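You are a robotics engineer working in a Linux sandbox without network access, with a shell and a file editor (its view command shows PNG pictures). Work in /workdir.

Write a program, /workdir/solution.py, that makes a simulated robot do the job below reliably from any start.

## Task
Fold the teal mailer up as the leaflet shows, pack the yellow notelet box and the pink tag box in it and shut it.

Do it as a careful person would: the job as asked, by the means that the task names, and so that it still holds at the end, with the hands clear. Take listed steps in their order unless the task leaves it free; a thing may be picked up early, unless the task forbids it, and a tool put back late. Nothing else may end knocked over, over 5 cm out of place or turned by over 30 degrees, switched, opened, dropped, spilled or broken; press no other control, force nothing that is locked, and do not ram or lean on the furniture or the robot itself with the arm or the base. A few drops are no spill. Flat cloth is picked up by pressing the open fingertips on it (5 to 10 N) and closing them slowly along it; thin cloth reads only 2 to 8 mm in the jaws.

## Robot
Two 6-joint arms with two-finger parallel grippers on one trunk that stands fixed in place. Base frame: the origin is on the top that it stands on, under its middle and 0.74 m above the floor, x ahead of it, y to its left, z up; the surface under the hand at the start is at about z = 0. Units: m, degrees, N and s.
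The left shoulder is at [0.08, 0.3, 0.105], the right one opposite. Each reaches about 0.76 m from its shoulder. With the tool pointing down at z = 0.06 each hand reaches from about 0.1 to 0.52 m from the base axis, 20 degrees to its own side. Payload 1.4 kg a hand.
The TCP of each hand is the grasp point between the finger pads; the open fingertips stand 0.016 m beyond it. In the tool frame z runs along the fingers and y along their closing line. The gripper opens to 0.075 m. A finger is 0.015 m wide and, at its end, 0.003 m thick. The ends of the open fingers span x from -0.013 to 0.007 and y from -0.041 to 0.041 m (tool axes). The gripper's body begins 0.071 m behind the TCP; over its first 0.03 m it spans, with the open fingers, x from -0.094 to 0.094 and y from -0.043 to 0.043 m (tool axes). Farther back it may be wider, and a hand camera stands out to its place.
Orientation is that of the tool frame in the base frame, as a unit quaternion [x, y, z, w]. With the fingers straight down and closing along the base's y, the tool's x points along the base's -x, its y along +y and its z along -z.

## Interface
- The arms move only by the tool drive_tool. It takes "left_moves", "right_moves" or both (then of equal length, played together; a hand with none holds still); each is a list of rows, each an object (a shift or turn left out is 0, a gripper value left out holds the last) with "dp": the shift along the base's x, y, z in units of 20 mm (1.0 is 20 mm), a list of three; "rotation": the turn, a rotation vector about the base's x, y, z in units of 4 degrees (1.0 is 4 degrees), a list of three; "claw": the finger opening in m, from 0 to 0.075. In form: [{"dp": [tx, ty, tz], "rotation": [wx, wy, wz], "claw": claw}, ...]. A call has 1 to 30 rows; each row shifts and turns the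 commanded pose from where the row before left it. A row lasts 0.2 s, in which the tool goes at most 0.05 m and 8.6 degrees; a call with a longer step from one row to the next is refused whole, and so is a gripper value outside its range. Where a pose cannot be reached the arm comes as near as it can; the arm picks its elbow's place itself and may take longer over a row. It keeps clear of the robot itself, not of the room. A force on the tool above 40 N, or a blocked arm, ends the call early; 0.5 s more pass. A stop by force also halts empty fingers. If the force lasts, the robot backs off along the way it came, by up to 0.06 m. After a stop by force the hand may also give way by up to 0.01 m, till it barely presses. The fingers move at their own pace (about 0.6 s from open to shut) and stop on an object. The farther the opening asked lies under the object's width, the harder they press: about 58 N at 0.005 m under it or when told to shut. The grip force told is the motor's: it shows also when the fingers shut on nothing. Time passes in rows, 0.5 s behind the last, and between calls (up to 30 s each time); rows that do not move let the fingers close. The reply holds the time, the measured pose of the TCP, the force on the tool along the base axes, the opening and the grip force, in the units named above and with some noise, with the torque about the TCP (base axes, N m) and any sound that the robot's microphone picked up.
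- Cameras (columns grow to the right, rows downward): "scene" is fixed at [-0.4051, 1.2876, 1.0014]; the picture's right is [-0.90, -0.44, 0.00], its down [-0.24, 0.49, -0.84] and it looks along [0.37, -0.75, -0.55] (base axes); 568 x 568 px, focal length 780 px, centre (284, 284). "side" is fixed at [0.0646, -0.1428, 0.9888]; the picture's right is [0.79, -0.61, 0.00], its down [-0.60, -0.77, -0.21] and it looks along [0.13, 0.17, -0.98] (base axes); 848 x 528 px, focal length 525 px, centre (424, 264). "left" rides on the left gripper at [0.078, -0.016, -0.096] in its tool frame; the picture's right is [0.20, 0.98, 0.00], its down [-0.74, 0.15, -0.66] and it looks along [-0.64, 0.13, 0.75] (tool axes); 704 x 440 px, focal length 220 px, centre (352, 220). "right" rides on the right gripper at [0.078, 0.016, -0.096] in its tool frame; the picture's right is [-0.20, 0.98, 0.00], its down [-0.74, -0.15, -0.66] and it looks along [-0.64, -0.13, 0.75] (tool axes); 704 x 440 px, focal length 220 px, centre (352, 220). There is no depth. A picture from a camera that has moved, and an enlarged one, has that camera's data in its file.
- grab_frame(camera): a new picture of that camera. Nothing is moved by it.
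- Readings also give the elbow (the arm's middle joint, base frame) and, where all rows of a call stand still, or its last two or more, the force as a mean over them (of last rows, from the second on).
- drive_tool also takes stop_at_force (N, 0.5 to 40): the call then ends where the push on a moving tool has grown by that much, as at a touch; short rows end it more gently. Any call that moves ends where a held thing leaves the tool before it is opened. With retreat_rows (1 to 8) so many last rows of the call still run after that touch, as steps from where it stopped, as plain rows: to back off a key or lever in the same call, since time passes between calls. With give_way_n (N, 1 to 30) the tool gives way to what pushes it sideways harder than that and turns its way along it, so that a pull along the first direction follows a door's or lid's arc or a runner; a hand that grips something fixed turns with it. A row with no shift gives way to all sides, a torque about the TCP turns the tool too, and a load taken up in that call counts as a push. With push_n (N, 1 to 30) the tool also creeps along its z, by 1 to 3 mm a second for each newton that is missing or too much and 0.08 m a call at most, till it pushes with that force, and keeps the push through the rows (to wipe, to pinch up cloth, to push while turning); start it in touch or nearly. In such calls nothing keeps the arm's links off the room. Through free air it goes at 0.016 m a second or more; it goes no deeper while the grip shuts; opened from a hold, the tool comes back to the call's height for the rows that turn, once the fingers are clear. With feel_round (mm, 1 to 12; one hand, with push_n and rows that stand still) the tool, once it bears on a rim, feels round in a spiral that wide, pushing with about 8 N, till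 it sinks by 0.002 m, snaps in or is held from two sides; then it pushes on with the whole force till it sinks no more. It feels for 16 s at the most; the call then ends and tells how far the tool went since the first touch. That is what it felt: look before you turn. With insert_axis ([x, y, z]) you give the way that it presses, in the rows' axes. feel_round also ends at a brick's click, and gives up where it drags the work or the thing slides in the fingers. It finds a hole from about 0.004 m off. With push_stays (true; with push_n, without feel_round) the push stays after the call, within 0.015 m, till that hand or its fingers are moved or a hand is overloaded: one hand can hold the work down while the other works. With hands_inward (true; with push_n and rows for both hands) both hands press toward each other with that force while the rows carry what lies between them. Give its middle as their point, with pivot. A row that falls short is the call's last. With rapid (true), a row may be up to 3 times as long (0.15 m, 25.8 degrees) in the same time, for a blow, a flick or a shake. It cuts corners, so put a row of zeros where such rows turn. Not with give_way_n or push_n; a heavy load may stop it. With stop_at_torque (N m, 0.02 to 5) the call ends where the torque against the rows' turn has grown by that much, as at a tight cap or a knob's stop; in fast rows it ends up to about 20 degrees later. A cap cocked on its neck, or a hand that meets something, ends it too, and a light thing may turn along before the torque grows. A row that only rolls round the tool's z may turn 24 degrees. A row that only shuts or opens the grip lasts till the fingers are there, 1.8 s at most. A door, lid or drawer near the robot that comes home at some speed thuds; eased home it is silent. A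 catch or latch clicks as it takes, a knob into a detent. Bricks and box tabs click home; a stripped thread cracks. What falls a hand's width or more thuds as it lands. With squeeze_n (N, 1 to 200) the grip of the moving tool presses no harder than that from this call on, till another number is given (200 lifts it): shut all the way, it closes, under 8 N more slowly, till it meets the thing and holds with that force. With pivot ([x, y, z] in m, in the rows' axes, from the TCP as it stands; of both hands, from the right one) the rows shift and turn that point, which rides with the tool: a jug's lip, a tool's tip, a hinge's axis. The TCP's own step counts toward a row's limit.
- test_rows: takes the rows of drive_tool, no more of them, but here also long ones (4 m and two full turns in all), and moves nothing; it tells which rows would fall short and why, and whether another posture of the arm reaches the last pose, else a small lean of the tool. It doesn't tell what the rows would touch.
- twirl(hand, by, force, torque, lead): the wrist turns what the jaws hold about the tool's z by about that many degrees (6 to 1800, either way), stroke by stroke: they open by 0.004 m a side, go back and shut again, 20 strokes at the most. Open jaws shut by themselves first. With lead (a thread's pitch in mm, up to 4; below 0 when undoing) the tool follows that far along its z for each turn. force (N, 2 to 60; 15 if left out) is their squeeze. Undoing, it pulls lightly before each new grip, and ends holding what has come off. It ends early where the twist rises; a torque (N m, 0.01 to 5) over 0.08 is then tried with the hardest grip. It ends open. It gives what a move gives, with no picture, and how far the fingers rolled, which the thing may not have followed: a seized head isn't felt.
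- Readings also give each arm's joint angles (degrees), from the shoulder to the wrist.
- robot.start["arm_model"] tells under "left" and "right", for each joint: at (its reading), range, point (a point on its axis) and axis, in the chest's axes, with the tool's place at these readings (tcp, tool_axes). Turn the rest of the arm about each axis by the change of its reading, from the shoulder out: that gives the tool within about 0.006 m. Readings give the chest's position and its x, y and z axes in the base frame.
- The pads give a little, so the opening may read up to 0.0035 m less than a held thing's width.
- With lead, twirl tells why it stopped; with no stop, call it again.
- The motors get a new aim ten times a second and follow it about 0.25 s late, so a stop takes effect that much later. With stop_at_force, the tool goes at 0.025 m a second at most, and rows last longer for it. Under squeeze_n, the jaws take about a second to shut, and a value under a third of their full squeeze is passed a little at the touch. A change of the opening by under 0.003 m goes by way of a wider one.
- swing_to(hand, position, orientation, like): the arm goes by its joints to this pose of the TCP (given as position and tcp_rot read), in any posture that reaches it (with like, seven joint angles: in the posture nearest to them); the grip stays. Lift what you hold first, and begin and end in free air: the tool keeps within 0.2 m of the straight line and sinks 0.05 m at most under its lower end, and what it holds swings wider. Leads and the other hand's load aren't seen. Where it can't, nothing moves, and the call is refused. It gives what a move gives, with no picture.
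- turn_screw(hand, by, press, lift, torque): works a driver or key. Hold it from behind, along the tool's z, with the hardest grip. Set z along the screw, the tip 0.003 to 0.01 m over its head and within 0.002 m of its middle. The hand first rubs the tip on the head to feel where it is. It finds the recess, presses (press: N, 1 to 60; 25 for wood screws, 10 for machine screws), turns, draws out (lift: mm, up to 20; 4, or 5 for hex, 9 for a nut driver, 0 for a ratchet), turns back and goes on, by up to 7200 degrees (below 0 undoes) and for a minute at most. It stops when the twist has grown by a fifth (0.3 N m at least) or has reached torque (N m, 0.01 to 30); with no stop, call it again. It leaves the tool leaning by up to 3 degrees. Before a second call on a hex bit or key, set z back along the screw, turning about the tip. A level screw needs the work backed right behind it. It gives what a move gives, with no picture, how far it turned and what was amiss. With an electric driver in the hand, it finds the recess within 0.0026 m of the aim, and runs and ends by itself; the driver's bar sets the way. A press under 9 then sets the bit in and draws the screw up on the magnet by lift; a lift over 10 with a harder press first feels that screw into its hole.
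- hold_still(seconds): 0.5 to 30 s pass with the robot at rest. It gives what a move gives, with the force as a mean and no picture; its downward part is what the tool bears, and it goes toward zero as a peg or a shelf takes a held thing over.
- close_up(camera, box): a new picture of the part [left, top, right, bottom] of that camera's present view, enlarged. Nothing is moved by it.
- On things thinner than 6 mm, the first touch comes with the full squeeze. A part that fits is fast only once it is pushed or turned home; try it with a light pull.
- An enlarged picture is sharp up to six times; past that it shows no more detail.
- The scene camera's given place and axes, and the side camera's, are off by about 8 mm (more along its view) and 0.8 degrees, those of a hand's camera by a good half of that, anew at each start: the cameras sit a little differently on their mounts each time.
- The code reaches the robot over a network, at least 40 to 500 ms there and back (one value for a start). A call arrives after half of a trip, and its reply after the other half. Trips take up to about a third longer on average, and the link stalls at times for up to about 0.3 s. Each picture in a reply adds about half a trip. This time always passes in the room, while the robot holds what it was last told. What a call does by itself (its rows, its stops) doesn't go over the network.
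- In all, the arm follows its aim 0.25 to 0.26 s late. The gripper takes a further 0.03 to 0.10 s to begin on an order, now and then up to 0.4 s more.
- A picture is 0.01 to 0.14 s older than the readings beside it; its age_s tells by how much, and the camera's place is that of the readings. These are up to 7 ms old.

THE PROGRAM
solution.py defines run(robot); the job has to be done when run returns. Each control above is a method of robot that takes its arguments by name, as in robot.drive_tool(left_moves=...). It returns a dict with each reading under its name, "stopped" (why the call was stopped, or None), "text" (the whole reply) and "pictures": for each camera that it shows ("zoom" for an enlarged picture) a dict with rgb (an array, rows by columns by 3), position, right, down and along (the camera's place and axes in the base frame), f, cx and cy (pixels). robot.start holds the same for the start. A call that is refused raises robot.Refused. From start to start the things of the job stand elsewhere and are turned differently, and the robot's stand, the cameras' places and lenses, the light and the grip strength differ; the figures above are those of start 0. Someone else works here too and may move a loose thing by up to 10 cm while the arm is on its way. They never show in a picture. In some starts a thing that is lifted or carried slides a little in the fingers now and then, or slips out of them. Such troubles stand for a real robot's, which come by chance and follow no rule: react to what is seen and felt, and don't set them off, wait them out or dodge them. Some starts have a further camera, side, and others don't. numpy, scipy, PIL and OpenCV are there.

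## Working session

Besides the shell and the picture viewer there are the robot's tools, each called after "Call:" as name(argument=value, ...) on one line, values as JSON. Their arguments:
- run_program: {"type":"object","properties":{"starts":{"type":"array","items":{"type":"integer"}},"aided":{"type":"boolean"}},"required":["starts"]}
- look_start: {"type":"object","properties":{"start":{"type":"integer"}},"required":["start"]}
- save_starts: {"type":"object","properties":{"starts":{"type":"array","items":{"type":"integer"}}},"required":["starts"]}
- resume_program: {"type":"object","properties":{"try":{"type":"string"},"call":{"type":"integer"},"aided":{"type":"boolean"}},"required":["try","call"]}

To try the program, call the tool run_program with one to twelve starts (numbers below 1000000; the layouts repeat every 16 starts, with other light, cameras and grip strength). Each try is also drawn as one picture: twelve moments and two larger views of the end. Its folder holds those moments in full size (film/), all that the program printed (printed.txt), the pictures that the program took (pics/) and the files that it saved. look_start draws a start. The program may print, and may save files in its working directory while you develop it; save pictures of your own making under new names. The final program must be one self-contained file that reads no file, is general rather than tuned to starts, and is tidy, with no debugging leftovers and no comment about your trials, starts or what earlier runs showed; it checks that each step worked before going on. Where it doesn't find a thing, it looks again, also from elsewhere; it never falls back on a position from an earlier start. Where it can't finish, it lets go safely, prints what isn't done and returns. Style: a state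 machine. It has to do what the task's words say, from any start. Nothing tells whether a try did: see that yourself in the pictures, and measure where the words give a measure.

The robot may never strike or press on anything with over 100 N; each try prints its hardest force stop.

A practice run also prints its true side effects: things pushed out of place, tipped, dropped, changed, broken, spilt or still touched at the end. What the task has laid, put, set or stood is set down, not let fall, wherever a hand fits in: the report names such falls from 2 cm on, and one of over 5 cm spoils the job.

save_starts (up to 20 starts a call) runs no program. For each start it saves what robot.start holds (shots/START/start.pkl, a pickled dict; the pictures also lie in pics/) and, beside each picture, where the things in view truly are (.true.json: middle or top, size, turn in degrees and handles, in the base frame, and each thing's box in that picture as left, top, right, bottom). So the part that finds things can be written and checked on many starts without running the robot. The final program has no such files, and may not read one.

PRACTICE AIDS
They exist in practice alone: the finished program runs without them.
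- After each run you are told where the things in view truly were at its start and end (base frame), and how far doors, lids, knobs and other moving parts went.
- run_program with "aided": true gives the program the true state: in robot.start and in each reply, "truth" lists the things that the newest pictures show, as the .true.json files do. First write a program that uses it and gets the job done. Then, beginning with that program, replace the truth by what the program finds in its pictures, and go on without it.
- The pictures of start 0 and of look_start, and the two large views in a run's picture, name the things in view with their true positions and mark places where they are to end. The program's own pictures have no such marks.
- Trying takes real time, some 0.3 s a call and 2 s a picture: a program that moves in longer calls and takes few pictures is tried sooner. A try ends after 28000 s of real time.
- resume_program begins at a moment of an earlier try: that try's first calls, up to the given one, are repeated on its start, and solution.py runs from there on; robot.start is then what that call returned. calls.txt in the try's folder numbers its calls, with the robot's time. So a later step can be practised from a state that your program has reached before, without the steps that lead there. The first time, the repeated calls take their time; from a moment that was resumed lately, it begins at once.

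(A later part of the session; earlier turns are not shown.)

```bash
cd /workdir && diff -r src_084 src | head -400
```

```text
diff -r src_084/d_room.py src/d_room.py
19c19
< SILL = 0.055, 0.2, (0.2, 0.24)                # how far one may stand out from a side wall, from which x on, and its heights
---
> SILL = 0.055, 0.2, (0.2, 0.24)               # how far one may stand out from a side wall, from which x on, how high
diff -r src_084/e_sight.py src/e_sight.py
262c262,263
<     for up, width in ((8, 0), (35, 90), (70, 90), (98, 0), (125, 60), (160, 30), (186, 0), (215, 90), (240, 30), (270, 0)):
---
>     for up, width in ((8, 0), (35, 90), (70, 90), (98, 0), (125, 60), (160, 30), (186, 0),
>                       (215, 90), (240, 30), (270, 0)):
diff -r src_084/f_look.py src/f_look.py
158c158
<             {**self.folds, **{name: self.measured[name] + share * (self.folds[name] - self.measured[name]) for name in group}}
---
>             {**self.folds, **{name: (1 - share) * self.measured[name] + share * self.folds[name] for name in group}}
diff -r src_084/g_walls.py src/g_walls.py
203,204c203,204
<         sweep = flap.sweep([(-50, 0.9, 0, -10), (-20, 0.75, 0, 0), (10, 0.75, 1, 10), (40, 0.75, 1, 40), (70, 0.75, 1, 70),
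<                             (100, 0.75, 1, 100), (130, 0.75, 1, 130), (150, 0.75, 1, 150)],
---
>         sweep = flap.sweep([(-50, 0.9, 0, -10), (-20, 0.75, 0, 0), (10, 0.75, 1, 10), (40, 0.75, 1, 40),
>                             (70, 0.75, 1, 70), (100, 0.75, 1, 100), (130, 0.75, 1, 130), (150, 0.75, 1, 150)],
diff -r src_084/i_pack.py src/i_pack.py
52,53c52,54
<                     worth = (min(first, second) + 0.3 * (first + second) + 0.005 * (hand == rather) - 0.012 * abs(share) -
<                              0.008 * sum(hand == other.hand and np.allclose(G, other.grasp) for other in tried))
---
>                     repeats = sum(hand == other.hand and np.allclose(G, other.grasp) for other in tried)
>                     worth = (min(first, second) + 0.3 * (first + second) + 0.005 * (hand == rather) -
>                              0.012 * abs(share) - 0.008 * repeats)
59,60c60,61
<     def pushes_on(self, name):
<         """Ways to push a box at a side or, far off, to pull it by its top: the fingertips' way, its end and the force."""
---
>     def pushes_on(self, name, pull):
>         """Ways to push a box at a side or to pull it by its top: the fingertips' way, the box's end and the force."""
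69c70
<         if np.linalg.norm(way) > FAR:
---
>         if pull and np.linalg.norm(way) > FAR:
73c74
<     def nudge_plan(self, name, goals):
---
>     def nudge_plan(self, name, goals, pull):
77c78
<         for tips, end, force in self.pushes_on(name):
---
>         for tips, end, force in self.pushes_on(name, pull):
88a90
>             tilts = (60, 68) if force else (0, 15, -12, 35, 50, 60)
90c92
<                                            for hand, arm in self.body.arms.items() for tilt in (0, 15, -12, 35, 50, 60, 68)
---
>                                            for hand, arm in self.body.arms.items() for tilt in tilts
98c100
<     def nudge(self, name, goals):
---
>     def nudge(self, name, goals, pull):
100c102
<         plan = self.nudge_plan(name, goals) if goals else None
---
>         plan = self.nudge_plan(name, goals, pull) if goals else None
164c166,167
<             if (not plan or plan.room < 0.004 + 0.003 * len(tried)) and attempt < 6 and self.nudge(name, goals):
---
>             awkward = not plan or plan.room < 0.004 + 0.003 * len(tried)
>             if awkward and attempt < 6 and self.nudge(name, goals, pull=attempt in (0, 1, 4)):
diff -r src_084/j_lid.py src/j_lid.py
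91,92c91,92
<         for _ in range(4):
<             stages = WING_STAGES * (1, 1, 1, 1, np.interp(self.folds[wing], (10, RAISED), (1, 0.4)))
---
>         for vigour in (1, 1.4, 1.6, 1.2):
>             stages = WING_STAGES * (1, 1, 1, 1, np.interp(self.folds[wing], (10, RAISED), (vigour, 0.4)))
194,195c194,196
<         poses, claws = zip(*[ridge_grip(*step) for step in between(
<             [(min(lean, 50), 115, 38, 42), (52, 115, 38, 44), (62, 113, 36, 46), (68, 108, 30, 46), (75, 102, 23, 46)], 4)])
---
>         steps = between([(min(lean, 50), 115, 38, 42), (52, 115, 38, 44), (62, 113, 36, 46), (68, 108, 30, 46),
>                          (75, 102, 23, 46)], 4)
>         poses, claws = zip(*[ridge_grip(*step) for step in steps])
diff -r src_084/k_shove.py src/k_shove.py
96c96
<                         for k, n in np.argwhere(fair)]
---
>                         for k, n in np.argwhere(fair) if self.slips[hand, TIPS[k].tobytes()] < 3]
99c99
<         reached = cache(lambda pin, angle: self.blank_gap([pivoted(place, np.array(pin), angle)], self.things()) > clear)
---
>         reached = cache(lambda pin, a: self.blank_gap([pivoted(place, np.array(pin), a)], self.things()) > clear)
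115c115,117
<                     best = min(best, (remoteness(end, goal) + 0.04 * depth, first or shove), key=lambda b: b[0])
---
>                     hand, lever = (first or shove)[:2]
>                     left = remoteness(end, goal) + 0.04 * depth + 0.06 * self.slips[hand, TIPS[lever].tobytes()]
>                     best = min(best, (left, first or shove), key=lambda b: b[0])
128a131,142
>     def feel_table(self, hand, T):
>         """Sets the fingertips on the table at a pose. Returns the shift from it that keeps them bearing there."""
>         self.press(hand, shifted(T, -0.002 * EZ), SCRAPE, 0.0)
>         if self.tip(hand)[2] > -5:
>             return -0.002 * EZ
>         self.slide(hand, shifted(T, -0.011 * EZ), speed=0.003, push=-SCRAPE * EZ, still=2)
>         if self.tip(hand)[2] > -13:
>             return (self.tip(hand)[2] - 2) * MM * EZ
>         farthest = self.room.table[1]
>         farthest[0] = np.clip((self.place @ T)[0, 3] - 0.01, farthest[0] - 0.03, farthest[0])
>         raise Trouble(f"the {hand} hand finds no table there")
> 
141c155
<             self.trace(hand, [standing(hand, point - 0.002 * EZ) for point in points],
---
>             self.trace(hand, [standing(hand, point + down) for point in points],
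150c164,165
<         self.press(hand, standing(hand, swung(tip, pin, np.array(start)) - 0.002 * EZ), SCRAPE, 0.0)
---
>         point = swung(tip, pin, np.array(start))
>         down = self.feel_table(hand, standing(hand, point))
diff -r src_084/l_job.py src/l_job.py
5c5,6
< PATIENCE = {"assess": 50, "bring": 14, "centre": 4, "front_ear": 6, "side_wall": 6, "fill": 5, "shut": 4}
---
> PATIENCE = {"assess": 50, "bring": 16, "centre": 4, "front_ear": 6, "side_wall": 6, "fill": 5, "shut": 4}
> LONGEST = 2700                               # s after which no further step is begun
26c27
<         """Runs a state, unless it has had all its tries. After trouble the hands let go and things are looked at anew."""
---
>         """Runs a state, unless it has had all its tries. After trouble the hands let go and take a new look."""
29c30
<         if self.tries[name] > PATIENCE.get(name, 3):
---
>         if self.tries[name] > PATIENCE.get(name, 3) or self.body.reply["clock"] > LONGEST:
115c116,117
<         if remoteness(self.place, self.goal) < 0.18 + 0.02 * self.tries["bring"]:
---
>         left, tries = remoteness(self.place, self.goal), self.tries["bring"]
>         if left < 0.18 + 0.02 * tries or (tries > 9 and left < 0.6 and self.handle_plan()[0] > 0.008):
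125c127
<         self.slips[hand, TIPS[lever].tobytes()] += remoteness(self.place, wanted) > 0.25
---
>         self.slips[hand, TIPS[lever].tobytes()] += remoteness(self.place, wanted) > min(0.25, 0.9 * abs(angle) + 0.05)
172c174,175
<         if folds["lid"] < LIFTED and remoteness(self.place, WORK_PLACE) > 0.2 + 0.05 * self.tries["centre"]:
---
>         leeway = (0.2 if max(walls) > FOLDED else 0.4) + 0.05 * self.tries["centre"]
>         if folds["lid"] < LIFTED and remoteness(self.place, WORK_PLACE) > leeway:
```

```bash
cd /workdir && sed -n 120,185p src/k_shove.py; cat src/l_job.py
```

```text
                        grown.append((cost, first or shove, end))
                    if len(grown) >= count + (5 if depth else 12):
                        break
            if best[1] and best[0] < 0.1 + 0.04 * depth:
                break
            beam = sorted(grown, key=lambda node: node[0])[:12]
        if not best[1]:
            raise Trouble("the hands find no way to slide the flat mailer")
        self.note(f"room for {depth + 1} shoves, leaving {best[0] - 0.04 * depth:.2f}")
        return best[1]

    def feel_table(self, hand, T):
        """Sets the fingertips on the table at a pose. Returns the shift from it that keeps them bearing there."""
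        self.press(hand, shifted(T, -0.002 * EZ), SCRAPE, 0.0)
        if self.tip(hand)[2] > -5:
            return -0.002 * EZ
        self.slide(hand, shifted(T, -0.011 * EZ), speed=0.003, push=-SCRAPE * EZ, still=2)
        if self.tip(hand)[2] > -13:
            return (self.tip(hand)[2] - 2) * MM * EZ
        farthest = self.room.table[1]
        farthest[0] = np.clip((self.place @ T)[0, 3] - 0.01, farthest[0] - 0.03, farthest[0])
        raise Trouble(f"the {hand} hand finds no table there")

    def shove(self, hand, lever, angle, posture):
        holder, pin, tip, sense = partner(hand), PINS[lever], TIPS[lever], SENSES[lever]
        radius = np.linalg.norm(tip - pin)
        along = 0.8 * SCRAPE + TWIST / radius
        self.note(f"room {hand} pin {pin[:2] / MM} tip {tip[:2] / MM} by {np.degrees(angle):.0f} {posture}")

        def standing(hand, point, *posture):
            return inverse(self.place) @ fingertips(self.body.arms[hand], carry(self.place, point), *posture)

        def push(first, last):
            angles = np.linspace(first, last, int(abs(last - first) * radius / 0.008) + 3)
            points = swung(tip, pin, angles)
            self.trace(hand, [standing(hand, point + down) for point in points],
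                       push=along * sense * np.cross(EZ, points - pin) / radius - SCRAPE * EZ, leeway=0.1)

        def reached():
            lever = self.tip(hand) * MM - pin
            return np.arctan2(np.cross(tip - pin, lever)[2], (tip - pin) @ lever)

        start, short = -sense * RUN_UP / radius, angle - sense * 0.012 / radius
        self.press(holder, standing(holder, pin + 0.002 * EZ, *posture), PIN, 0.0)
        point = swung(tip, pin, np.array(start))
        down = self.feel_table(hand, standing(hand, point))
        self.note("set", hand)
        push(start, short)
        self.note(f"pushed {np.degrees(reached()):.0f}", hand)
        lag = sense * (angle - reached()) * radius
        if lag > 0.003:
            push(short, short + sense * min(lag, 0.035) / radius)
        turned = reached()
        self.note(f"pushed {np.degrees(turned):.0f}", hand)
        self.withdraw(hand, -6 * sense * np.cross(EZ, unit(self.tip(hand) * MM - pin)) + 10 * EZ, 35 * EZ)
        self.withdraw(holder, 45 * EZ)
        self.place = pivoted(self.place, pin, turned)
        self.note("shoved", holder)
        self.rest(hand)
        self.rest(holder)


# ---------------------------------------------------------------- the job

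PATIENCE = {"assess": 50, "bring": 16, "centre": 4, "front_ear": 6, "side_wall": 6, "fill": 5, "shut": 4}
LONGEST = 2700                               # s after which no further step is begun


class Job(Shoving):
    """A state machine: each state does one step, sees how it went and returns the state to go on with."""

    def __init__(self, robot):
        super().__init__(robot)
        self.tries = Counter()
        self.goal = None                     # where the flat blank is to lie
        self.packed = []

    def work(self):
        state = self.survey
        while state:
            state = self.attempt(state)
        self.free_hands()
        missing = self.missing()
        print("Not done: " + "; ".join(missing) + "." if missing else "The mailer is folded, packed and shut.")

    def attempt(self, state):
        """Runs a state, unless it has had all its tries. After trouble the hands let go and take a new look."""
        name = state.__name__
        self.tries[name] += 1
        if self.tries[name] > PATIENCE.get(name, 3) or self.body.reply["clock"] > LONGEST:
            return None
        try:
            return state()
        except (Trouble, self.robot.Refused, np.linalg.LinAlgError) as trouble:
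            print(f"{name}: {trouble}")
            self.free_hands()
            if name in ("survey", "clear", "bring", "settle"):
                return state
            return self.search if name in ("assess", "search") else self.assess

    def free_hands(self):
        """Opens the jaws, draws them back along the fingers and takes both hands to rest."""
        self.folds.update({name: min(angle, 100) for name, angle in self.folds.items()}, floor=0)
        for hand, arm in self.body.arms.items():
            arm.load, arm.needs = Arm.load, Arm.needs
        for hand, arm in self.body.arms.items():
            try:
                if np.abs(gap(self.body.where(hand), rest_pose(arm))).max() > 0.03:
                    self.back_out(hand)
                self.rest(hand)
            except (Trouble, self.robot.Refused):
                with suppress(self.robot.Refused):
                    self.body.swing(hand, rest_pose(arm))

    def missing(self):
        walls = [name for name in PANELS if name.endswith(("ear", "front wall", "back wall", "outer wall"))]
        return ([f"the {name} is not folded" for name in walls if self.measured[name] < FOLDED] +
                [f"the {name} is not packed" for name in BOXES if name not in self.packed] +
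                ["the lid is not shut"] * int(self.measured["lid"] < FOLDED))

    def survey(self):
        for hand, arm in self.body.arms.items():
            self.body.swing(hand, perch(arm, *SURVEY[0]))
        views = self.find_blank()
        self.note("found")
        self.room.plates.update(leaflet_plates(views, self.card()))
        self.find_boxes(BOXES, views)
        views += self.look_round([], carry(self.place, (0, 0.03, 0)))
        self.calibrate(views, self.place)
        self.room.plates.update(leaflet_plates(views, self.card()))
        self.find_boxes(BOXES, views)
        self.choose_place()
        return self.clear

    def choose_place(self):
        """Takes the table to reach as far as the things on it, and finds room ahead for the flat blank."""
        points = [carry(T, np.c_[corners, np.zeros(len(corners))]) for T, corners, _ in self.card() + self.things()]
        points = np.vstack(points + [[(0, -0.4, 0), (0.1, 0.4, 0)]])[:, :2]
        self.room.table = points.min(0), points.max(0) + 0.008
        self.room.widen(np.vstack([points] + [self.room.plates[name][0][:2, 3] + (0, side * 0.17)
                                              for name in BOXES for side in SIDES]))
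        fixed = [plate for name, plate in self.room.plates.items() if name not in BOXES]
        for x in np.arange(min(0.18, self.room.table[1][0] - 0.125), 0.09, -0.01):
            self.goal = flat_pose(x, 0, -np.pi / 2)
            if self.blank_gap([self.goal], fixed) > 0.012:
                break
        self.note(f"goal {x:.3f} table {np.round(self.room.table, 2).tolist()} {list(self.room.plates)}")

    def in_the_way(self, name, T):
        turned = yaw_of(inverse(self.place) @ self.goal)
        middles = np.linspace(carry(self.place, MIDDLE), carry(self.goal, MIDDLE), 12)
        places = [flat_pose(x, y, yaw_of(self.place) + k / 11 * turned) @ pose(-MIDDLE)
                  for k, (x, y, _) in enumerate(middles)]
        gaps = [self.blank_gap(part, [box_plate(name, T)]) for part in (places[:1], places)]
        return gaps[1] < min(0.012, gaps[0] - 0.002) or np.linalg.norm(T[:3, 3] - carry(self.goal, MIDDLE)) < 0.3

    def free_spots(self, name):
        others = [plate for other, plate in self.room.plates.items() if other != name] + self.card()
        spots = [flat_pose(x, side * y, 0) for x in (0.26, 0.22) for y in (0.37, 0.34, 0.31) for side in SIDES]
        return [T for T in spots if self.room.on_table(T[:3, 3] + 0.03 * EX) and not self.in_the_way(name, T) and
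                min(plate_gap(np.r_[T[:3, 3], 0.065][None], *plate) for plate in others) > 0]

    def clear(self):
        """Sets aside a box that lies where the blank has to go."""
        self.find_boxes([name for name in BOXES if name not in self.room.plates], [])
        for name in BOXES:
            if self.in_the_way(name, self.room.plates[name][0]):
                spots = self.free_spots(name)
                plan = self.move_plan(name, self.room.plates[name][0], spots)
                yaws = [0] if plan and plan.room > 0.012 else [0, 45, -45, 90]
                self.move_box(name, [spot @ pose(R=turn(EZ, yaw)) for spot in spots for yaw in yaws])
        return self.bring

    def bring(self):
        """Slides the flat blank on toward lying square ahead, its lid away from the robot."""
        left, tries = remoteness(self.place, self.goal), self.tries["bring"]
        if left < 0.18 + 0.02 * tries or (tries > 9 and left < 0.6 and self.handle_plan()[0] > 0.008):
            return self.settle
        hand, lever, angle, posture = self.shove_plan(self.goal)
        wanted = pivoted(self.place, PINS[lever], angle)
        try:
            self.shove(hand, lever, angle, posture)
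        except Trouble as trouble:
            print(trouble)
        self.free_hands()
        self.find_again()
        self.slips[hand, TIPS[lever].tobytes()] += remoteness(self.place, wanted) > min(0.25, 0.9 * abs(angle) + 0.05)
        return self.bring

    def find_again(self):
        """Measures where the flat blank has got to."""
        try:
            self.look()
        except Trouble:
            self.find_blank()
        self.folds = dict.fromkeys(PANELS, 0.0)
        self.measured = dict(self.folds)

    def settle(self):
        """Sets the arms by the blank once more, where they are going to work."""
        views = self.look_round([PERCHES[0], PERCHES[1], SURVEY[0]], carry(self.place, (0, 0.03, 0)))
        counts = self.calibrate(views, self.place)
        self.note(f"calibrated {counts}")
        if min(counts) < 4:
            self.find_again()
            return self.bring
        return self.first_ear

    def assess(self):
        return self.next_step(self.look())

    def search(self):
        """Looks for the mailer from other places, and farther from where it was."""
        views = self.look_round(SURVEY)
        self.place = likeliest_place(views, self.place, self.folds)
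        return self.next_step(self.look(views))

    def next_step(self, views):
        """The first step that is not done."""
        folds = self.folds
        back_ears, front_ears = ([folds[ear_name(side, end)] for side in SIDES] for end in (1, -1))
        walls = [folds[strip_names(side)[0]] for side in SIDES]
        if max(walls) < LIFTED:
            if max(back_ears) < FOLDED:
                return self.first_ear
            if min(back_ears) < FOLDED or folds["front wall"] < LIFTED or folds["back wall"] < 30:
                return self.walls
            if folds["front wall"] < 70:
                return self.front_wall
            if min(front_ears) < FOLDED:
                return self.front_ear
            if folds["front wall"] < 80:
                return self.upright
        leeway = (0.2 if max(walls) > FOLDED else 0.4) + 0.05 * self.tries["centre"]
        if folds["lid"] < LIFTED and remoteness(self.place, WORK_PLACE) > leeway:
            return self.centre
        if min(walls) < FOLDED:
            return self.side_wall
        self.packed += [name for name in BOXES if name not in self.packed + list(self.room.plates) and
                        self.lies_inside(name, views)]
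        if len(self.packed) < len(BOXES):
            return self.fill
        if folds["lid"] < FOLDED:
            return self.shut
        return None if self.tries["finish"] else self.finish

    def first_ear(self):
        self.fold_handle()
        return self.assess

    def walls(self):
        side = max(SIDES, key=lambda side: self.folds[ear_name(side, 1)])
        self.raise_walls(HAND_AT[side], side)
        self.let_go(HAND_AT[side])
        self.rest(HAND_AT[-side])
        return self.assess

    def front_wall(self):
        self.hold_floor(-1, 10, 25)
        self.crease_front(1)
        self.leave("left")
        return self.assess

    def front_ear(self):
        side = 1 if self.folds[ear_name(1, -1)] < FOLDED else -1
        self.hold_floor(-side)
        self.fold_front_ear(side)
        if side < 0:
            self.nudge_front(side)
        self.leave(HAND_AT[side])
        self.leave(HAND_AT[-side])
        return self.assess

    def upright(self):
        self.hold_floor(1)
        self.nudge_front(-1)
        for hand in HANDS:
            self.leave(hand)
        return self.assess

    def centre(self):
        """Takes the mailer back to where the hands have room to work on it."""
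        done = [side for side in SIDES if self.folds[strip_names(side)[0]] > FOLDED]
        side = max(done or SIDES, key=lambda side: -side * self.place[1, 3])
        if done:
            self.drag(HAND_AT[side], self.hold_side_wall(side), WORK_PLACE)
            self.leave_wall(side)
        else:
            self.drag(HAND_AT[side], self.hold_back_wall(side), WORK_PLACE)
            self.let_go(HAND_AT[side], 0.02)
        return self.assess

    def side_wall(self):
        side = 1 if self.folds[strip_names(1)[0]] < FOLDED else -1
        if self.folds[strip_names(-side)[0]] < FOLDED:
            self.roll_strip(side, self.hold_back_wall(-side), lambda: self.let_go(HAND_AT[-side], 0.02))
        else:
            self.roll_strip(side, self.hold_side_wall(-side), lambda: self.leave_wall(-side))
        self.leave_wall(side)
        return self.assess

    def fill(self):
        self.pack(next(name for name in BOXES if name not in self.packed))
        return self.assess

    def shut(self):
        raised = min(self.folds[wing_name(side)] for side in SIDES) > RAISED
        self.shut_lid(self.roll_tuck(self.set_ajar(self.take_lid() if raised else self.fold_wings())))
        for hand in HANDS:
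            self.rest(hand)
        return self.assess

    def finish(self):
        self.square_up()
        return self.assess


def run(robot):
    Job(robot).work()
```

```bash
cd /workdir && grep -n "def tip\b\|def tip(\|def slide\|def press\|def trace" -A16 src/f_hands.py | head -120; grep -n "self.table" src/d_room.py | head; grep -n "slips" src/*.py
```

```text
73:    def tip(self, hand, toward=None):
74-        """Where the fingertips are (mm), or the tip of the finger that lies toward a direction."""
75-        T = self.here(hand)
76-        return (T[:3, 3] - at((0, 0, 0), T[:3, :3], toward, self.body.arms[hand].claw)[:3, 3]) / MM
77-
78-    def run(self, paths, claws=None, pushes=None, still=0, leeway=0.0, point=TIP_POINT):
79-        """Runs poses, and forces to push with, given in the mailer's frame. It may end a leeway (m) short."""
80-        why = self.body.follow({h: [self.place @ T for T in path] for h, path in paths.items()}, claws or {},
81-                               {h: np.array(f, float) @ self.place[:3, :3].T for h, f in (pushes or {}).items()},
82-                               still, point)
83-        if why: self.note(why)
84-        if why and any(np.linalg.norm(gap(self.here(h), path[-1])[:3]) > leeway for h, path in paths.items()):
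85-            raise Trouble(why)
86-
87:    def trace(self, hand, poses, claw=None, push=None, **options):
88-        self.run({hand: poses}, None if claw is None else {hand: claw}, None if push is None else {hand: push},
89-                 **options)
90-
91:    def slide(self, hand, *goals, speed=0.015, **options):
92-        self.trace(hand, self.body.line(self.here(hand), goals, speed), **options)
93-
94-    def travel(self, hand, goal, claw=None, still=0):
95-        """Goes to a pose by a way that is clear of everything."""
96-        arm = self.body.arms[hand]
97-        opening = max(arm.width, claw or 0)
98-        path = self.room.way(hand, self.place @ goal, opening, self.things() + self.card())
99-        if self.room.short > 0.006: self.note(f"travel lacks {self.room.short * 1000:.0f}", hand)
100-        self.trace(hand, [inverse(self.place) @ T for T in path], claw, still=still)
101-
102-    def rest(self, hand):
103-        arm = self.body.arms[hand]
104-        if np.abs(gap(self.body.where(hand), rest_pose(arm))).max() > 0.03:
105-            self.travel(hand, inverse(self.place) @ rest_pose(arm))
106-        if np.abs((arm.aim - arm.q) / FRICTION).max() > 1.8:
107-            self.body.swing(hand, rest_pose(arm))
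--
113:    def press(self, hand, T, force, claw, height=0.04):
114-        """Comes down on a pose from above and keeps pressing there."""
115-        self.travel(hand, shifted(T, height * EZ), claw)
116-        heights = np.r_[np.arange(height - 0.012, 0.012, -0.012), 0.012, 0.012, 0.009, 0.006, 0.003, np.zeros(5)]
117-        shares = np.r_[np.zeros(len(heights) - 4), 0.25, 0.5, 0.75, 1]
118-        self.trace(hand, [shifted(T, z * EZ) for z in heights], push=np.outer(shares, -force * EZ))
119-
120-    def withdraw(self, hand, *shifts, claw=None):
121-        """Stops pushing, and leaves by these shifts (mm)."""
122-        T = self.here(hand)
123-        self.body.arms[hand].needs = Arm.needs
124-        goals = [shifted(T, d * MM) for d in np.cumsum(np.array(shifts, float), 0)]
125-        self.trace(hand, [T] * (2 if claw is None else 4) + self.body.line(T, goals, 0.015), claw, leeway=0.03)
126-
127-    def back_out(self, hand):
128-        """Opens the jaws and draws them back along the fingers, or upward where there is no room for that."""
129-        T, opening = self.here(hand), self.body.arms[hand].width + 0.02
123:        self.table = None                    # the least and the greatest x and y that it is known to reach
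126:        return ((self.table[0] + margin <= points[..., :2]) & (points[..., :2] <= self.table[1] - margin)).all(-1)
src/i_pack.py:160:        """Takes a box to one of the goals. If it is missed or slips out, it is sought and taken again."""
src/k_shove.py:56:        self.slips = Counter()               # how often the blank did not follow a hand's push at a point
src/k_shove.py:95:            options += [(costs[k, n + 2] + 0.15 * self.slips[hand, TIPS[k].tobytes()], hand, k, n + 1)
src/k_shove.py:96:                        for k, n in np.argwhere(fair) if self.slips[hand, TIPS[k].tobytes()] < 3]
src/k_shove.py:116:                    left = remoteness(end, goal) + 0.04 * depth + 0.06 * self.slips[hand, TIPS[lever].tobytes()]
src/l_job.py:127:        self.slips[hand, TIPS[lever].tobytes()] += remoteness(self.place, wanted) > min(0.25, 0.9 * abs(angle) + 0.05)
```

Call:
run_program(starts=[128,129,130,131,132,133,134,135,136,137,138,139])

```text
start 128: the program ran to its end; ended at 1255 s after 428 calls; force stops 0; side effects: none; picture: runs/086_start128/film.png
truly, at the start (base frame, m): teal mailer middle [0.135, 0.119, 0.002], turned -82.0 degrees; yellow notelet box middle [0.249, 0.361, 0.009], turned -37.0 degrees; teal mailer inside top [0.139, 0.12, 0.003], turned -82.0 degrees; pink tag box middle [0.207, -0.167, 0.009], turned -45.0 degrees; teal mailer left lid wing middle [0.291, 0.239, 0.002], turned to 0.0 degrees (shut 90.0, open 0.0); teal mailer tuck flap middle [0.382, 0.152, 0.002], turned to -0.0 degrees (shut 90.0, open 0.0); teal mailer lid middle [0.303, 0.141, 0.002], turned to -0.0 degrees (shut 90.0, open 0.0); teal mailer left back ear middle [0.204, 0.239, 0.002], turned to 0.0 degrees (shut 90.0, open 0.0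); mailer leaflet middle [0.577, 0.103, 0.133], turned -78.0 degrees; teal mailer back wall middle [0.22, 0.13, 0.002], turned to -0.0 degrees (shut 90.0, open 0.0); teal mailer right lid wing middle [0.317, 0.044, 0.002], turned to 0.0 degrees (shut 90.0, open 0.0); teal mailer left wall top middle [0.115, 0.268, 0.002], turned to 0.0 degrees (shut 90.0, open 0.0); teal mailer left outer wall middle [0.119, 0.236, 0.002], turned to -0.0 degrees (shut 90.0, open 0.0); teal mailer left inner wall middle [0.111, 0.299, 0.002], turned to 0.0 degrees (shut 90.0, open 0.0); teal mailer right back ear middle [0.233, 0.021, 0.002], turned to 0.0 degrees (shut 90.0, open 0.0); wood letter a middle [0.237, 0.29, -0.19], turned -90.0 degrees
truly, at the end (base frame, m): teal mailer middle [0.249, 0.003, 0.002], turned -86.0 degrees; yellow notelet box middle [0.246, 0.002, 0.012], turned -87.0 degrees; teal mailer inside top [0.252, 0.004, 0.003], turned -86.0 degrees; pink tag box middle [0.25, 0.004, 0.029], turned 94.0 degrees; teal mailer left wall top middle [0.243, 0.088, 0.06], turned to 89.5 degrees (shut 90.0, open 0.0); teal mailer right wall top middle [0.254, -0.082, 0.06], turned to 88.4 degrees (shut 90.0, open 0.0); teal mailer left outer wall middle [0.243, 0.092, 0.031], turned to 89.5 degrees (shut 90.0, open 0.0); teal mailer right outer wall middle [0.254, -0.085, 0.031], turned to 89.5 degrees (shut 90.0, open 0.0); teal mailer left back ear middle [0.275, 0.09, 0.03], turned to 89.5 degrees (shut 90.0, open 0.0); teal mailer left inner wall middle [0.243, 0.085, 0.031], turned to 89.8 degrees (shut 90.0, open 0.0); teal mailer right front ear middle [0.223, -0.084, 0.029], turned to 89.5 degrees (shut 90.0, open 0.0); teal mailer right inner wall middle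 [0.254, -0.078, 0.031], turned to 90.9 degrees (shut 90.0, open 0.0); teal mailer left front ear middle [0.212, 0.086, 0.029], turned to 89.5 degrees (shut 90.0, open 0.0); teal mailer right back ear middle [0.286, -0.079, 0.03], turned to 89.5 degrees (shut 90.0, open 0.0); teal mailer left lid wing middle [0.246, 0.075, 0.037], turned to 103.1 degrees (shut 90.0, open 0.0); teal mailer right lid wing middle [0.256, -0.069, 0.037], turned to 103.1 degrees (shut 90.0, open 0.0)
truly, parts that move: teal mailer left lid wing turns from 90 (shut) to 0 (open) degrees: 0 at the start, -0.1 to 172 on the way, 103.1 at the end; teal mailer tuck flap turns from 90 (shut) to 0 (open) degrees: -0 at the start, -0 to 115.7 on the way, 86.6 at the end; teal mailer lid turns from 90 (shut) to 0 (open) degrees: -0 at the start, -3.7 to 98.3 on the way, 92.8 at the end; teal mailer left back ear turns from 90 (shut) to 0 (open) degrees: 0 at the start, 0 to 172 on the way, 89.5 at the end; teal mailer back wall turns from 90 (shut) to 0 (open) degrees: -0 at the start, -0 to 89.2 on the way, 89.2 at the end; teal mailer right lid wing turns from 90 (shut) to 0 (open) degrees: 0 at the start, 0 to 172 on the way, 103.1 at the end; teal mailer left wall top turns from 90 (shut) to 0 (open) degrees: 0 at the start, -0.1 to 91.1 on the way, 89.5 at the end; teal mailer left outer wall turns from 90 (shut) to 0 (open) degrees: -0 at the start, -0.1 to 90.5 on the way, 89.5 at the end
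The mailer is folded, packed and shut.

start 129: the program ran to its end; ended at 1330 s after 454 calls; force stops 0; side effects: none; picture: runs/086_start129/film.png
truly, at the start (base frame, m): teal mailer middle [0.165, 0.098, 0.002], turned -58.0 degrees; yellow notelet box middle [0.267, 0.351, 0.009], turned 154.0 degrees; teal mailer inside top [0.168, 0.1, 0.003], turned -58.0 degrees; pink tag box middle [0.207, -0.182, 0.009], turned -28.0 degrees; teal mailer tuck flap middle [0.376, 0.231, 0.002], turned to -0.0 degrees (shut 90.0, open 0.0); teal mailer lid middle [0.308, 0.188, 0.002], turned to -0.0 degrees (shut 90.0, open 0.0); teal mailer left lid wing middle [0.257, 0.272, 0.002], turned to 0.0 degrees (shut 90.0, open 0.0); teal mailer right lid wing middle [0.361, 0.105, 0.002], turned to 0.0 degrees (shut 90.0, open 0.0); teal mailer back wall middle [0.237, 0.144, 0.002], turned to -0.0 degrees (shut 90.0, open 0.0); teal mailer left back ear middle [0.178, 0.236, 0.002], turned to 0.0 degrees (shut 90.0, open 0.0); mailer leaflet middle [0.549, 0.079, 0.133], turned -92.0 degrees; teal mailer right back ear middle [0.294, 0.05, 0.002], turned to 0.0 degrees (shut 90.0, open 0.0); teal mailer right inner wall middle [0.261, -0.056, 0.002], turned to 0.0 degrees (shut 90.0, open 0.0); teal mailer right wall top middle [0.244, -0.029, 0.002], turned to 0.0 degrees (shut 90.0, open 0.0); teal mailer left outer wall middle [0.102, 0.198, 0.002], turned to -0.0 degrees (shut 90.0, open 0.0); teal mailer left wall top middle [0.085, 0.225, 0.002], turned to 0.0 degrees (shut 90.0, open 0.0)
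truly, at the end (base frame, m): teal mailer middle [0.271, 0.006, 0.002], turned -86.0 degrees; yellow notelet box middle [0.271, 0.008, 0.012], turned 92.0 degrees; pink tag box middle [0.272, 0.004, 0.029], turned 93.0 degrees; teal mailer left wall top middle [0.265, 0.091, 0.06], turned to 88.4 degrees (shut 90.0, open 0.0); teal mailer left outer wall middle [0.265, 0.094, 0.031], turned to 89.5 degrees (shut 90.0, open 0.0); teal mailer right wall top middle [0.277, -0.079, 0.06], turned to 87.6 degrees (shut 90.0, open 0.0); teal mailer left back ear middle [0.297, 0.093, 0.03], turned to 89.5 degrees (shut 90.0, open 0.0); teal mailer left inner wall middle [0.266, 0.087, 0.031], turned to 90.9 degrees (shut 90.0, open 0.0); teal mailer left front ear middle [0.235, 0.088, 0.029], turned to 89.5 degrees (shut 90.0, open 0.0); teal mailer left lid wing middle [0.268, 0.078, 0.037], turned to 103.2 degrees (shut 90.0, open 0.0); teal mailer right outer wall middle [0.277, -0.083, 0.031], turned to 89.5 degrees (shut 90.0, open 0.0); teal mailer right front ear middle [0.246, -0.081, 0.029], turned to 89.5 degrees (shut 90.0, open 0.0); teal mailer right inner wall middle [0.277, -0.076, 0.031], turned to 91.7 degrees (shut 90.0, open 0.0); teal mailer right back ear middle [0.309, -0.077, 0.03], turned to 89.5 degrees (shut 90.0, open 0.0); teal mailer right lid wing middle [0.278, -0.066, 0.037], turned to 103.1 degrees (shut 90.0, open 0.0); teal mailer lid middle [0.274, 0.006, 0.058], turned to 92.6 degrees (shut 90.0, open 0.0)
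truly, parts that move: teal mailer tuck flap turns from 90 (shut) to 0 (open) degrees: -0 at the start, -0 to 115.8 on the way, 86.8 at the end; teal mailer lid turns from 90 (shut) to 0 (open) degrees: -0 at the start, -2.3 to 98.4 on the way, 92.6 at the end; teal mailer left lid wing turns from 90 (shut) to 0 (open) degrees: 0 at the start, 0 to 172 on the way, 103.2 at the end; teal mailer right lid wing turns from 90 (shut) to 0 (open) degrees: 0 at the start, 0 to 172 on the way, 103.1 at the end; teal mailer back wall turns from 90 (shut) to 0 (open) degrees: -0 at the start, -0 to 89.2 on the way, 89.2 at the end; teal mailer left back ear turns from 90 (shut) to 0 (open) degrees: 0 at the start, 0 to 172 on the way, 89.5 at the end; teal mailer right back ear turns from 90 (shut) to 0 (open) degrees: 0 at the start, 0 to 172 on the way, 89.5 at the end; teal mailer right inner wall turns from 90 (shut) to 0 (open) degrees: 0 at the start, 0 to 111.3 on the way, 91.7 at the end
The mailer is folded, packed and shut.

start 130: the program ran to its end; ended at 1406 s after 458 calls; force stops 0; side effects: none; picture: runs/086_start130/film.png
truly, at the start (base frame, m): teal mailer middle [0.175, 0.094, 0.002], turned -117.0 degrees; yellow notelet box middle [0.149, 0.425, 0.009], turned -166.0 degrees; teal mailer inside top [0.179, 0.092, 0.003], turned -117.0 degrees; pink tag box middle [0.243, -0.218, 0.009], turned -69.0 degrees; teal mailer right lid wing middle [0.282, -0.071, 0.002], turned to 0.0 degrees (shut 90.0, open 0.0); teal mailer tuck flap middle [0.397, -0.019, 0.002], turned to -0.0 degrees (shut 90.0, open 0.0); teal mailer lid middle [0.326, 0.017, 0.002], turned to -0.0 degrees (shut 90.0, open 0.0); teal mailer right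 back ear middle [0.2, -0.042, 0.002], turned to 0.0 degrees (shut 90.0, open 0.0); teal mailer back wall middle [0.251, 0.055, 0.002], turned to -0.0 degrees (shut 90.0, open 0.0); teal mailer right inner wall middle [0.092, -0.067, 0.002], turned to 0.0 degrees (shut 90.0, open 0.0); teal mailer right wall top middle [0.107, -0.039, 0.002], turned to 0.0 degrees (shut 90.0, open 0.0); teal mailer right outer wall middle [0.122, -0.01, 0.002], turned to -0.0 degrees (shut 90.0, open 0.0); teal mailer left lid wing middle [0.371, 0.104, 0.002], turned to 0.0 degrees (shut 90.0, open 0.0); second type tray middle [0.205, -0.1, -0.202], turned -90.0 degrees; teal mailer left front ear middle [0.15, 0.23, 0.002], turned to -0.0 degrees (shut 90.0, open 0.0)
truly, at the end (base frame, m): teal mailer middle [0.265, 0.012, 0.002], turned -82.0 degrees; yellow notelet box middle [0.266, 0.009, 0.012], turned 98.0 degrees; teal mailer inside top [0.268, 0.012, 0.003], turned -82.0 degrees; pink tag box middle [0.266, 0.011, 0.029], turned 98.0 degrees; teal mailer left wall top middle [0.253, 0.096, 0.06], turned to 89.2 degrees (shut 90.0, open 0.0); teal mailer right wall top middle [0.276, -0.073, 0.06], turned to 87.9 degrees (shut 90.0, open 0.0); teal mailer left outer wall middle [0.252, 0.099, 0.031], turned to 89.5 degrees (shut 90.0, open 0.0); teal mailer left back ear middle [0.284, 0.1, 0.03], turned to 89.5 degrees (shut 90.0, open 0.0); teal mailer left inner wall middle [0.253, 0.092, 0.031], turned to 90.1 degrees (shut 90.0, open 0.0); teal mailer left front ear middle [0.222, 0.092, 0.029], turned to 89.5 degrees (shut 90.0, open 0.0); teal mailer left lid wing middle [0.256, 0.083, 0.037], turned to 103.1 degrees (shut 90.0, open 0.0); teal mailer right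 front ear middle [0.246, -0.077, 0.029], turned to 89.5 degrees (shut 90.0, open 0.0); teal mailer right outer wall middle [0.277, -0.076, 0.031], turned to 89.5 degrees (shut 90.0, open 0.0); teal mailer right inner wall middle [0.276, -0.069, 0.031], turned to 91.4 degrees (shut 90.0, open 0.0); teal mailer right lid wing middle [0.277, -0.06, 0.037], turned to 103.1 degrees (shut 90.0, open 0.0); teal mailer right back ear middle [0.308, -0.068, 0.03], turned to 89.5 degrees (shut 90.0, open 0.0)
truly, parts that move: teal mailer right lid wing turns from 90 (shut) to 0 (open) degrees: 0 at the start, 0 to 172 on the way, 103.1 at the end; teal mailer tuck flap turns from 90 (shut) to 0 (open) degrees: -0 at the start, -0 to 115.9 on the way, 87.1 at the end; teal mailer lid turns from 90 (shut) to 0 (open) degrees: -0 at the start, -2.4 to 98.3 on the way, 92.4 at the end; teal mailer right back ear turns from 90 (shut) to 0 (open) degrees: 0 at the start, 0 to 172 on the way, 89.5 at the end; teal mailer back wall turns from 90 (shut) to 0 (open) degrees: -0 at the start, -0 to 89.2 on the way, 89.2 at the end; teal mailer right inner wall turns from 90 (shut) to 0 (open) degrees: 0 at the start, 0 to 110.4 on the way, 91.4 at the end; teal mailer right wall top turns from 90 (shut) to 0 (open) degrees: 0 at the start, 0 to 98.4 on the way, 87.9 at the end; teal mailer right outer wall turns from 90 (shut) to 0 (open) degrees: -0 at the start, -0 to 90.1 on the way, 89.5 at the end
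The mailer is folded, packed and shut.

start 131: the program ran to its end; ended at 1160 s after 412 calls; force stops 0; side effects: none; picture: runs/086_start131/film.png
truly, at the start (base frame, m): teal mailer middle [0.145, -0.08, 0.002], turned -109.0 degrees; yellow notelet box middle [0.193, 0.229, 0.009], turned 116.0 degrees; teal mailer inside top [0.149, -0.081, 0.003], turned -109.0 degrees; pink tag box middle [0.248, -0.449, 0.009], turned 63.0 degrees; teal mailer left inner wall middle [0.205, 0.092, 0.002], turned to 0.0 degrees (shut 90.0, open 0.0); teal mailer left wall top middle [0.194, 0.062, 0.002], turned to 0.0 degrees (shut 90.0, open 0.0); teal mailer left back ear middle [0.261, -0.004, 0.002], turned to 0.0 degrees (shut 90.0, open 0.0); teal mailer left outer wall middle [0.184, 0.031, 0.002], turned to -0.0 degrees (shut 90.0, open 0.0); teal mailer left lid wing middle [0.338, -0.043, 0.002], turned to 0.0 degrees (shut 90.0, open 0.0); mailer leaflet middle [0.546, -0.058, 0.133], turned -79.0 degrees; second type tray middle [0.205, -0.4, -0.202], turned -90.0 degrees; teal mailer left front ear middle [0.102, 0.052, 0.002], turned to -0.0 degrees (shut 90.0, open 0.0); teal mailer right inner wall middle [0.085, -0.251, 0.002], turned to 0.0 degrees (shut 90.0, open 0.0); teal mailer right lid wing middle [0.274, -0.229, 0.002], turned to 0.0 degrees (shut 90.0, open 0.0); teal mailer right back ear middle [0.189, -0.211, 0.002], turned to 0.0 degrees (shut 90.0, open 0.0); teal mailer right wall top middle [0.096, -0.221, 0.002], turned to 0.0 degrees (shut 90.0, open 0.0)
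truly, at the end (base frame, m): teal mailer middle [0.271, 0.005, 0.002], turned -82.0 degrees; yellow notelet box middle [0.269, 0.005, 0.012], turned 97.0 degrees; teal mailer inside top [0.275, 0.005, 0.003], turned -82.0 degrees; pink tag box middle [0.27, 0.002, 0.029], turned -81.0 degrees; teal mailer left wall top middle [0.259, 0.089, 0.06], turned to 87.2 degrees (shut 90.0, open 0.0); teal mailer right wall top middle [0.283, -0.08, 0.06], turned to 82.7 degrees (shut 90.0, open 0.0); teal mailer left outer wall middle [0.258, 0.092, 0.031], turned to 89.5 degrees (shut 90.0, open 0.0); teal mailer left back ear middle [0.29, 0.094, 0.03], turned to 89.5 degrees (shut 90.0, open 0.0); teal mailer left inner wall middle [0.259, 0.085, 0.031], turned to 92.1 degrees (shut 90.0, open 0.0); teal mailer left lid wing middle [0.263, 0.077, 0.037], turned to 103.0 degrees (shut 90.0, open 0.0); teal mailer right outer wall middle [0.284, -0.083, 0.031], turned to 89.6 degrees (shut 90.0, open 0.0); teal mailer right front ear middle [0.253, -0.084, 0.029], turned to 89.5 degrees (shut 90.0, open 0.0); teal mailer left front ear middle [0.228, 0.085, 0.029], turned to 89.5 degrees (shut 90.0, open 0.0); teal mailer right inner wall middle [0.283, -0.076, 0.032], turned to 96.5 degrees (shut 90.0, open 0.0); teal mailer right lid wing middle [0.284, -0.066, 0.037], turned to 102.9 degrees (shut 90.0, open 0.0); teal mailer right back ear middle [0.315, -0.075, 0.03], turned to 89.5 degrees (shut 90.0, open 0.0)
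truly, parts that move: teal mailer left inner wall turns from 90 (shut) to 0 (open) degrees: 0 at the start, 0 to 110.8 on the way, 92.1 at the end; teal mailer left wall top turns from 90 (shut) to 0 (open) degrees: 0 at the start, -0.1 to 89.3 on the way, 87.2 at the end; teal mailer left back ear turns from 90 (shut) to 0 (open) degrees: 0 at the start, 0 to 172 on the way, 89.5 at the end; teal mailer left outer wall turns from 90 (shut) to 0 (open) degrees: -0 at the start, -0 to 90.5 on the way, 89.5 at the end; teal mailer left lid wing turns from 90 (shut) to 0 (open) degrees: 0 at the start, 0 to 172 on the way, 103 at the end; teal mailer left front ear turns from 90 (shut) to 0 (open) degrees: -0 at the start, -29.3 to 165 on the way, 89.5 at the end; teal mailer right inner wall turns from 90 (shut) to 0 (open) degrees: 0 at the start, 0 to 112.8 on the way, 96.5 at the end; teal mailer right lid wing turns from 90 (shut) to 0 (open) degrees: 0 at the start, 0 to 172 on the way, 102.9 at the end
The mailer is folded, packed and shut.

start 132: the program ran to its end; ended at 2009 s after 604 calls; force stops 0; side effects: none; picture: runs/086_start132/film.png
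truly, at the start (base frame, m): teal mailer middle [0.16, -0.071, 0.002], turned 89.0 degrees; yellow notelet box middle [0.015, -0.45, 0.009], turned 138.0 degrees; teal mailer inside top [0.156, -0.071, 0.003], turned 89.0 degrees; pink tag box middle [0.126, 0.421, 0.009], turned -177.0 degrees; teal mailer left front ear middle [0.242, -0.183, 0.002], turned to -0.0 degrees (shut 90.0, open 0.0); teal mailer left inner wall middle [0.156, -0.253, 0.002], turned to 0.0 degrees (shut 90.0, open 0.0); teal mailer left wall top middle [0.157, -0.221, 0.002], turned to 0.0 degrees (shut 90.0, open 0.0); teal mailer left outer wall middle [0.157, -0.189, 0.002], turned to -0.0 degrees (shut 90.0, open 0.0); teal mailer front wall middle [0.245, -0.073, 0.002], turned to 0.0 degrees (shut 90.0, open 0.0); teal mailer left back ear middle [0.073, -0.179, 0.002], turned to 0.0 degrees (shut 90.0, open 0.0); teal mailer right front ear middle [0.246, 0.037, 0.002], turned to -0.0 degrees (shut 90.0, open 0.0); teal mailer right inner wall middle [0.164, 0.11, 0.002], turned to 0.0 degrees (shut 90.0, open 0.0); teal mailer back wall middle [0.074, -0.07, 0.002], turned to -0.0 degrees (shut 90.0, open 0.0); teal mailer right wall top middle [0.163, 0.078, 0.002], turned to 0.0 degrees (shut 90.0, open 0.0); teal mailer right outer wall middle [0.162, 0.046, 0.002], turned to -0.0 degrees (shut 90.0, open 0.0); teal mailer left lid wing middle [-0.013, -0.166, 0.002], turned to 0.0 degrees (shut 90.0, open 0.0)
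truly, at the end (base frame, m): teal mailer middle [0.249, 0.006, 0.002], turned -85.0 degrees; yellow notelet box middle [0.253, 0.004, 0.012], turned -86.0 degrees; teal mailer inside top [0.253, 0.007, 0.003], turned -85.0 degrees; pink tag box middle [0.249, 0.004, 0.029], turned 94.0 degrees; teal mailer left wall top middle [0.243, 0.091, 0.06], turned to 89.1 degrees (shut 90.0, open 0.0); teal mailer right wall top middle [0.256, -0.079, 0.06], turned to 86.7 degrees (shut 90.0, open 0.0); teal mailer left outer wall middle [0.242, 0.094, 0.031], turned to 89.5 degrees (shut 90.0, open 0.0); teal mailer left back ear middle [0.274, 0.094, 0.03], turned to 89.5 degrees (shut 90.0, open 0.0); teal mailer left inner wall middle [0.243, 0.087, 0.031], turned to 90.2 degrees (shut 90.0, open 0.0); teal mailer left front ear middle [0.212, 0.089, 0.029], turned to 89.5 degrees (shut 90.0, open 0.0); teal mailer left lid wing middle [0.246, 0.078, 0.037], turned to 103.2 degrees (shut 90.0, open 0.0); teal mailer right outer wall middle [0.256, -0.082, 0.031], turned to 89.5 degrees (shut 90.0, open 0.0); teal mailer right front ear middle [0.225, -0.081, 0.029], turned to 89.5 degrees (shut 90.0, open 0.0); teal mailer right inner wall middle [0.256, -0.075, 0.031], turned to 92.6 degrees (shut 90.0, open 0.0); teal mailer right back ear middle [0.288, -0.076, 0.03], turned to 89.5 degrees (shut 90.0, open 0.0); teal mailer right lid wing middle [0.257, -0.066, 0.037], turned to 103.2 degrees (shut 90.0, open 0.0)
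truly, parts that move: teal mailer left front ear turns from 90 (shut) to 0 (open) degrees: -0 at the start, -31.5 to 164.6 on the way, 89.5 at the end; teal mailer left inner wall turns from 90 (shut) to 0 (open) degrees: 0 at the start, -0.1 to 109.5 on the way, 90.2 at the end; teal mailer left wall top turns from 90 (shut) to 0 (open) degrees: 0 at the start, -0.2 to 90.9 on the way, 89.1 at the end; teal mailer left outer wall turns from 90 (shut) to 0 (open) degrees: -0 at the start, -0 to 90.5 on the way, 89.5 at the end; teal mailer front wall turns from 90 (shut) to 0 (open) degrees: 0 at the start, 0 to 147.7 on the way, 91.3 at the end; teal mailer left back ear turns from 90 (shut) to 0 (open) degrees: 0 at the start, 0 to 172 on the way, 89.5 at the end; teal mailer right front ear turns from 90 (shut) to 0 (open) degrees: -0 at the start, -31.5 to 164 on the way, 89.5 at the end; teal mailer right inner wall turns from 90 (shut) to 0 (open) degrees: 0 at the start, 0 to 110.9 on the way, 92.6 at the end
The mailer is folded, packed and shut.

start 133: the program ran to its end; ended at 1452 s after 522 calls; force stops 0; side effects: none; picture: runs/086_start133/film.png
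truly, at the start (base frame, m): teal mailer middle [0.251, 0.12, 0.002], turned 88.0 degrees; yellow notelet box middle [0.057, -0.12, 0.009], turned -180.0 degrees; teal mailer inside top [0.247, 0.121, 0.003], turned 88.0 degrees; pink tag box middle [0.144, 0.426, 0.009], turned -110.0 degrees; teal mailer left inner wall middle [0.244, -0.061, 0.002], turned to 0.0 degrees (shut 90.0, open 0.0); teal mailer left wall top middle [0.245, -0.029, 0.002], turned to 0.0 degrees (shut 90.0, open 0.0); teal mailer left front ear middle [0.331, 0.007, 0.002], turned to -0.0 degrees (shut 90.0, open 0.0); teal mailer right inner wall middle [0.259, 0.302, 0.002], turned to 0.0 degrees (shut 90.0, open 0.0); teal mailer right lid wing middle [0.085, 0.225, 0.002], turned to 0.0 degrees (shut 90.0, open 0.0); teal mailer left outer wall middle [0.247, 0.003, 0.002], turned to -0.0 degrees (shut 90.0, open 0.0); teal mailer right back ear middle [0.172, 0.234, 0.002], turned to 0.0 degrees (shut 90.0, open 0.0); teal mailer right wall top middle [0.257, 0.27, 0.002], turned to 0.0 degrees (shut 90.0, open 0.0); second type tray middle [0.145, 0.35, -0.202], turned 90.0 degrees; teal mailer right outer wall middle [0.256, 0.238, 0.002], turned to -0.0 degrees (shut 90.0, open 0.0); teal mailer left back ear middle [0.163, 0.014, 0.002], turned to 0.0 degrees (shut 90.0, open 0.0); teal mailer front wall middle [0.336, 0.117, 0.002], turned to 0.0 degrees (shut 90.0, open 0.0)
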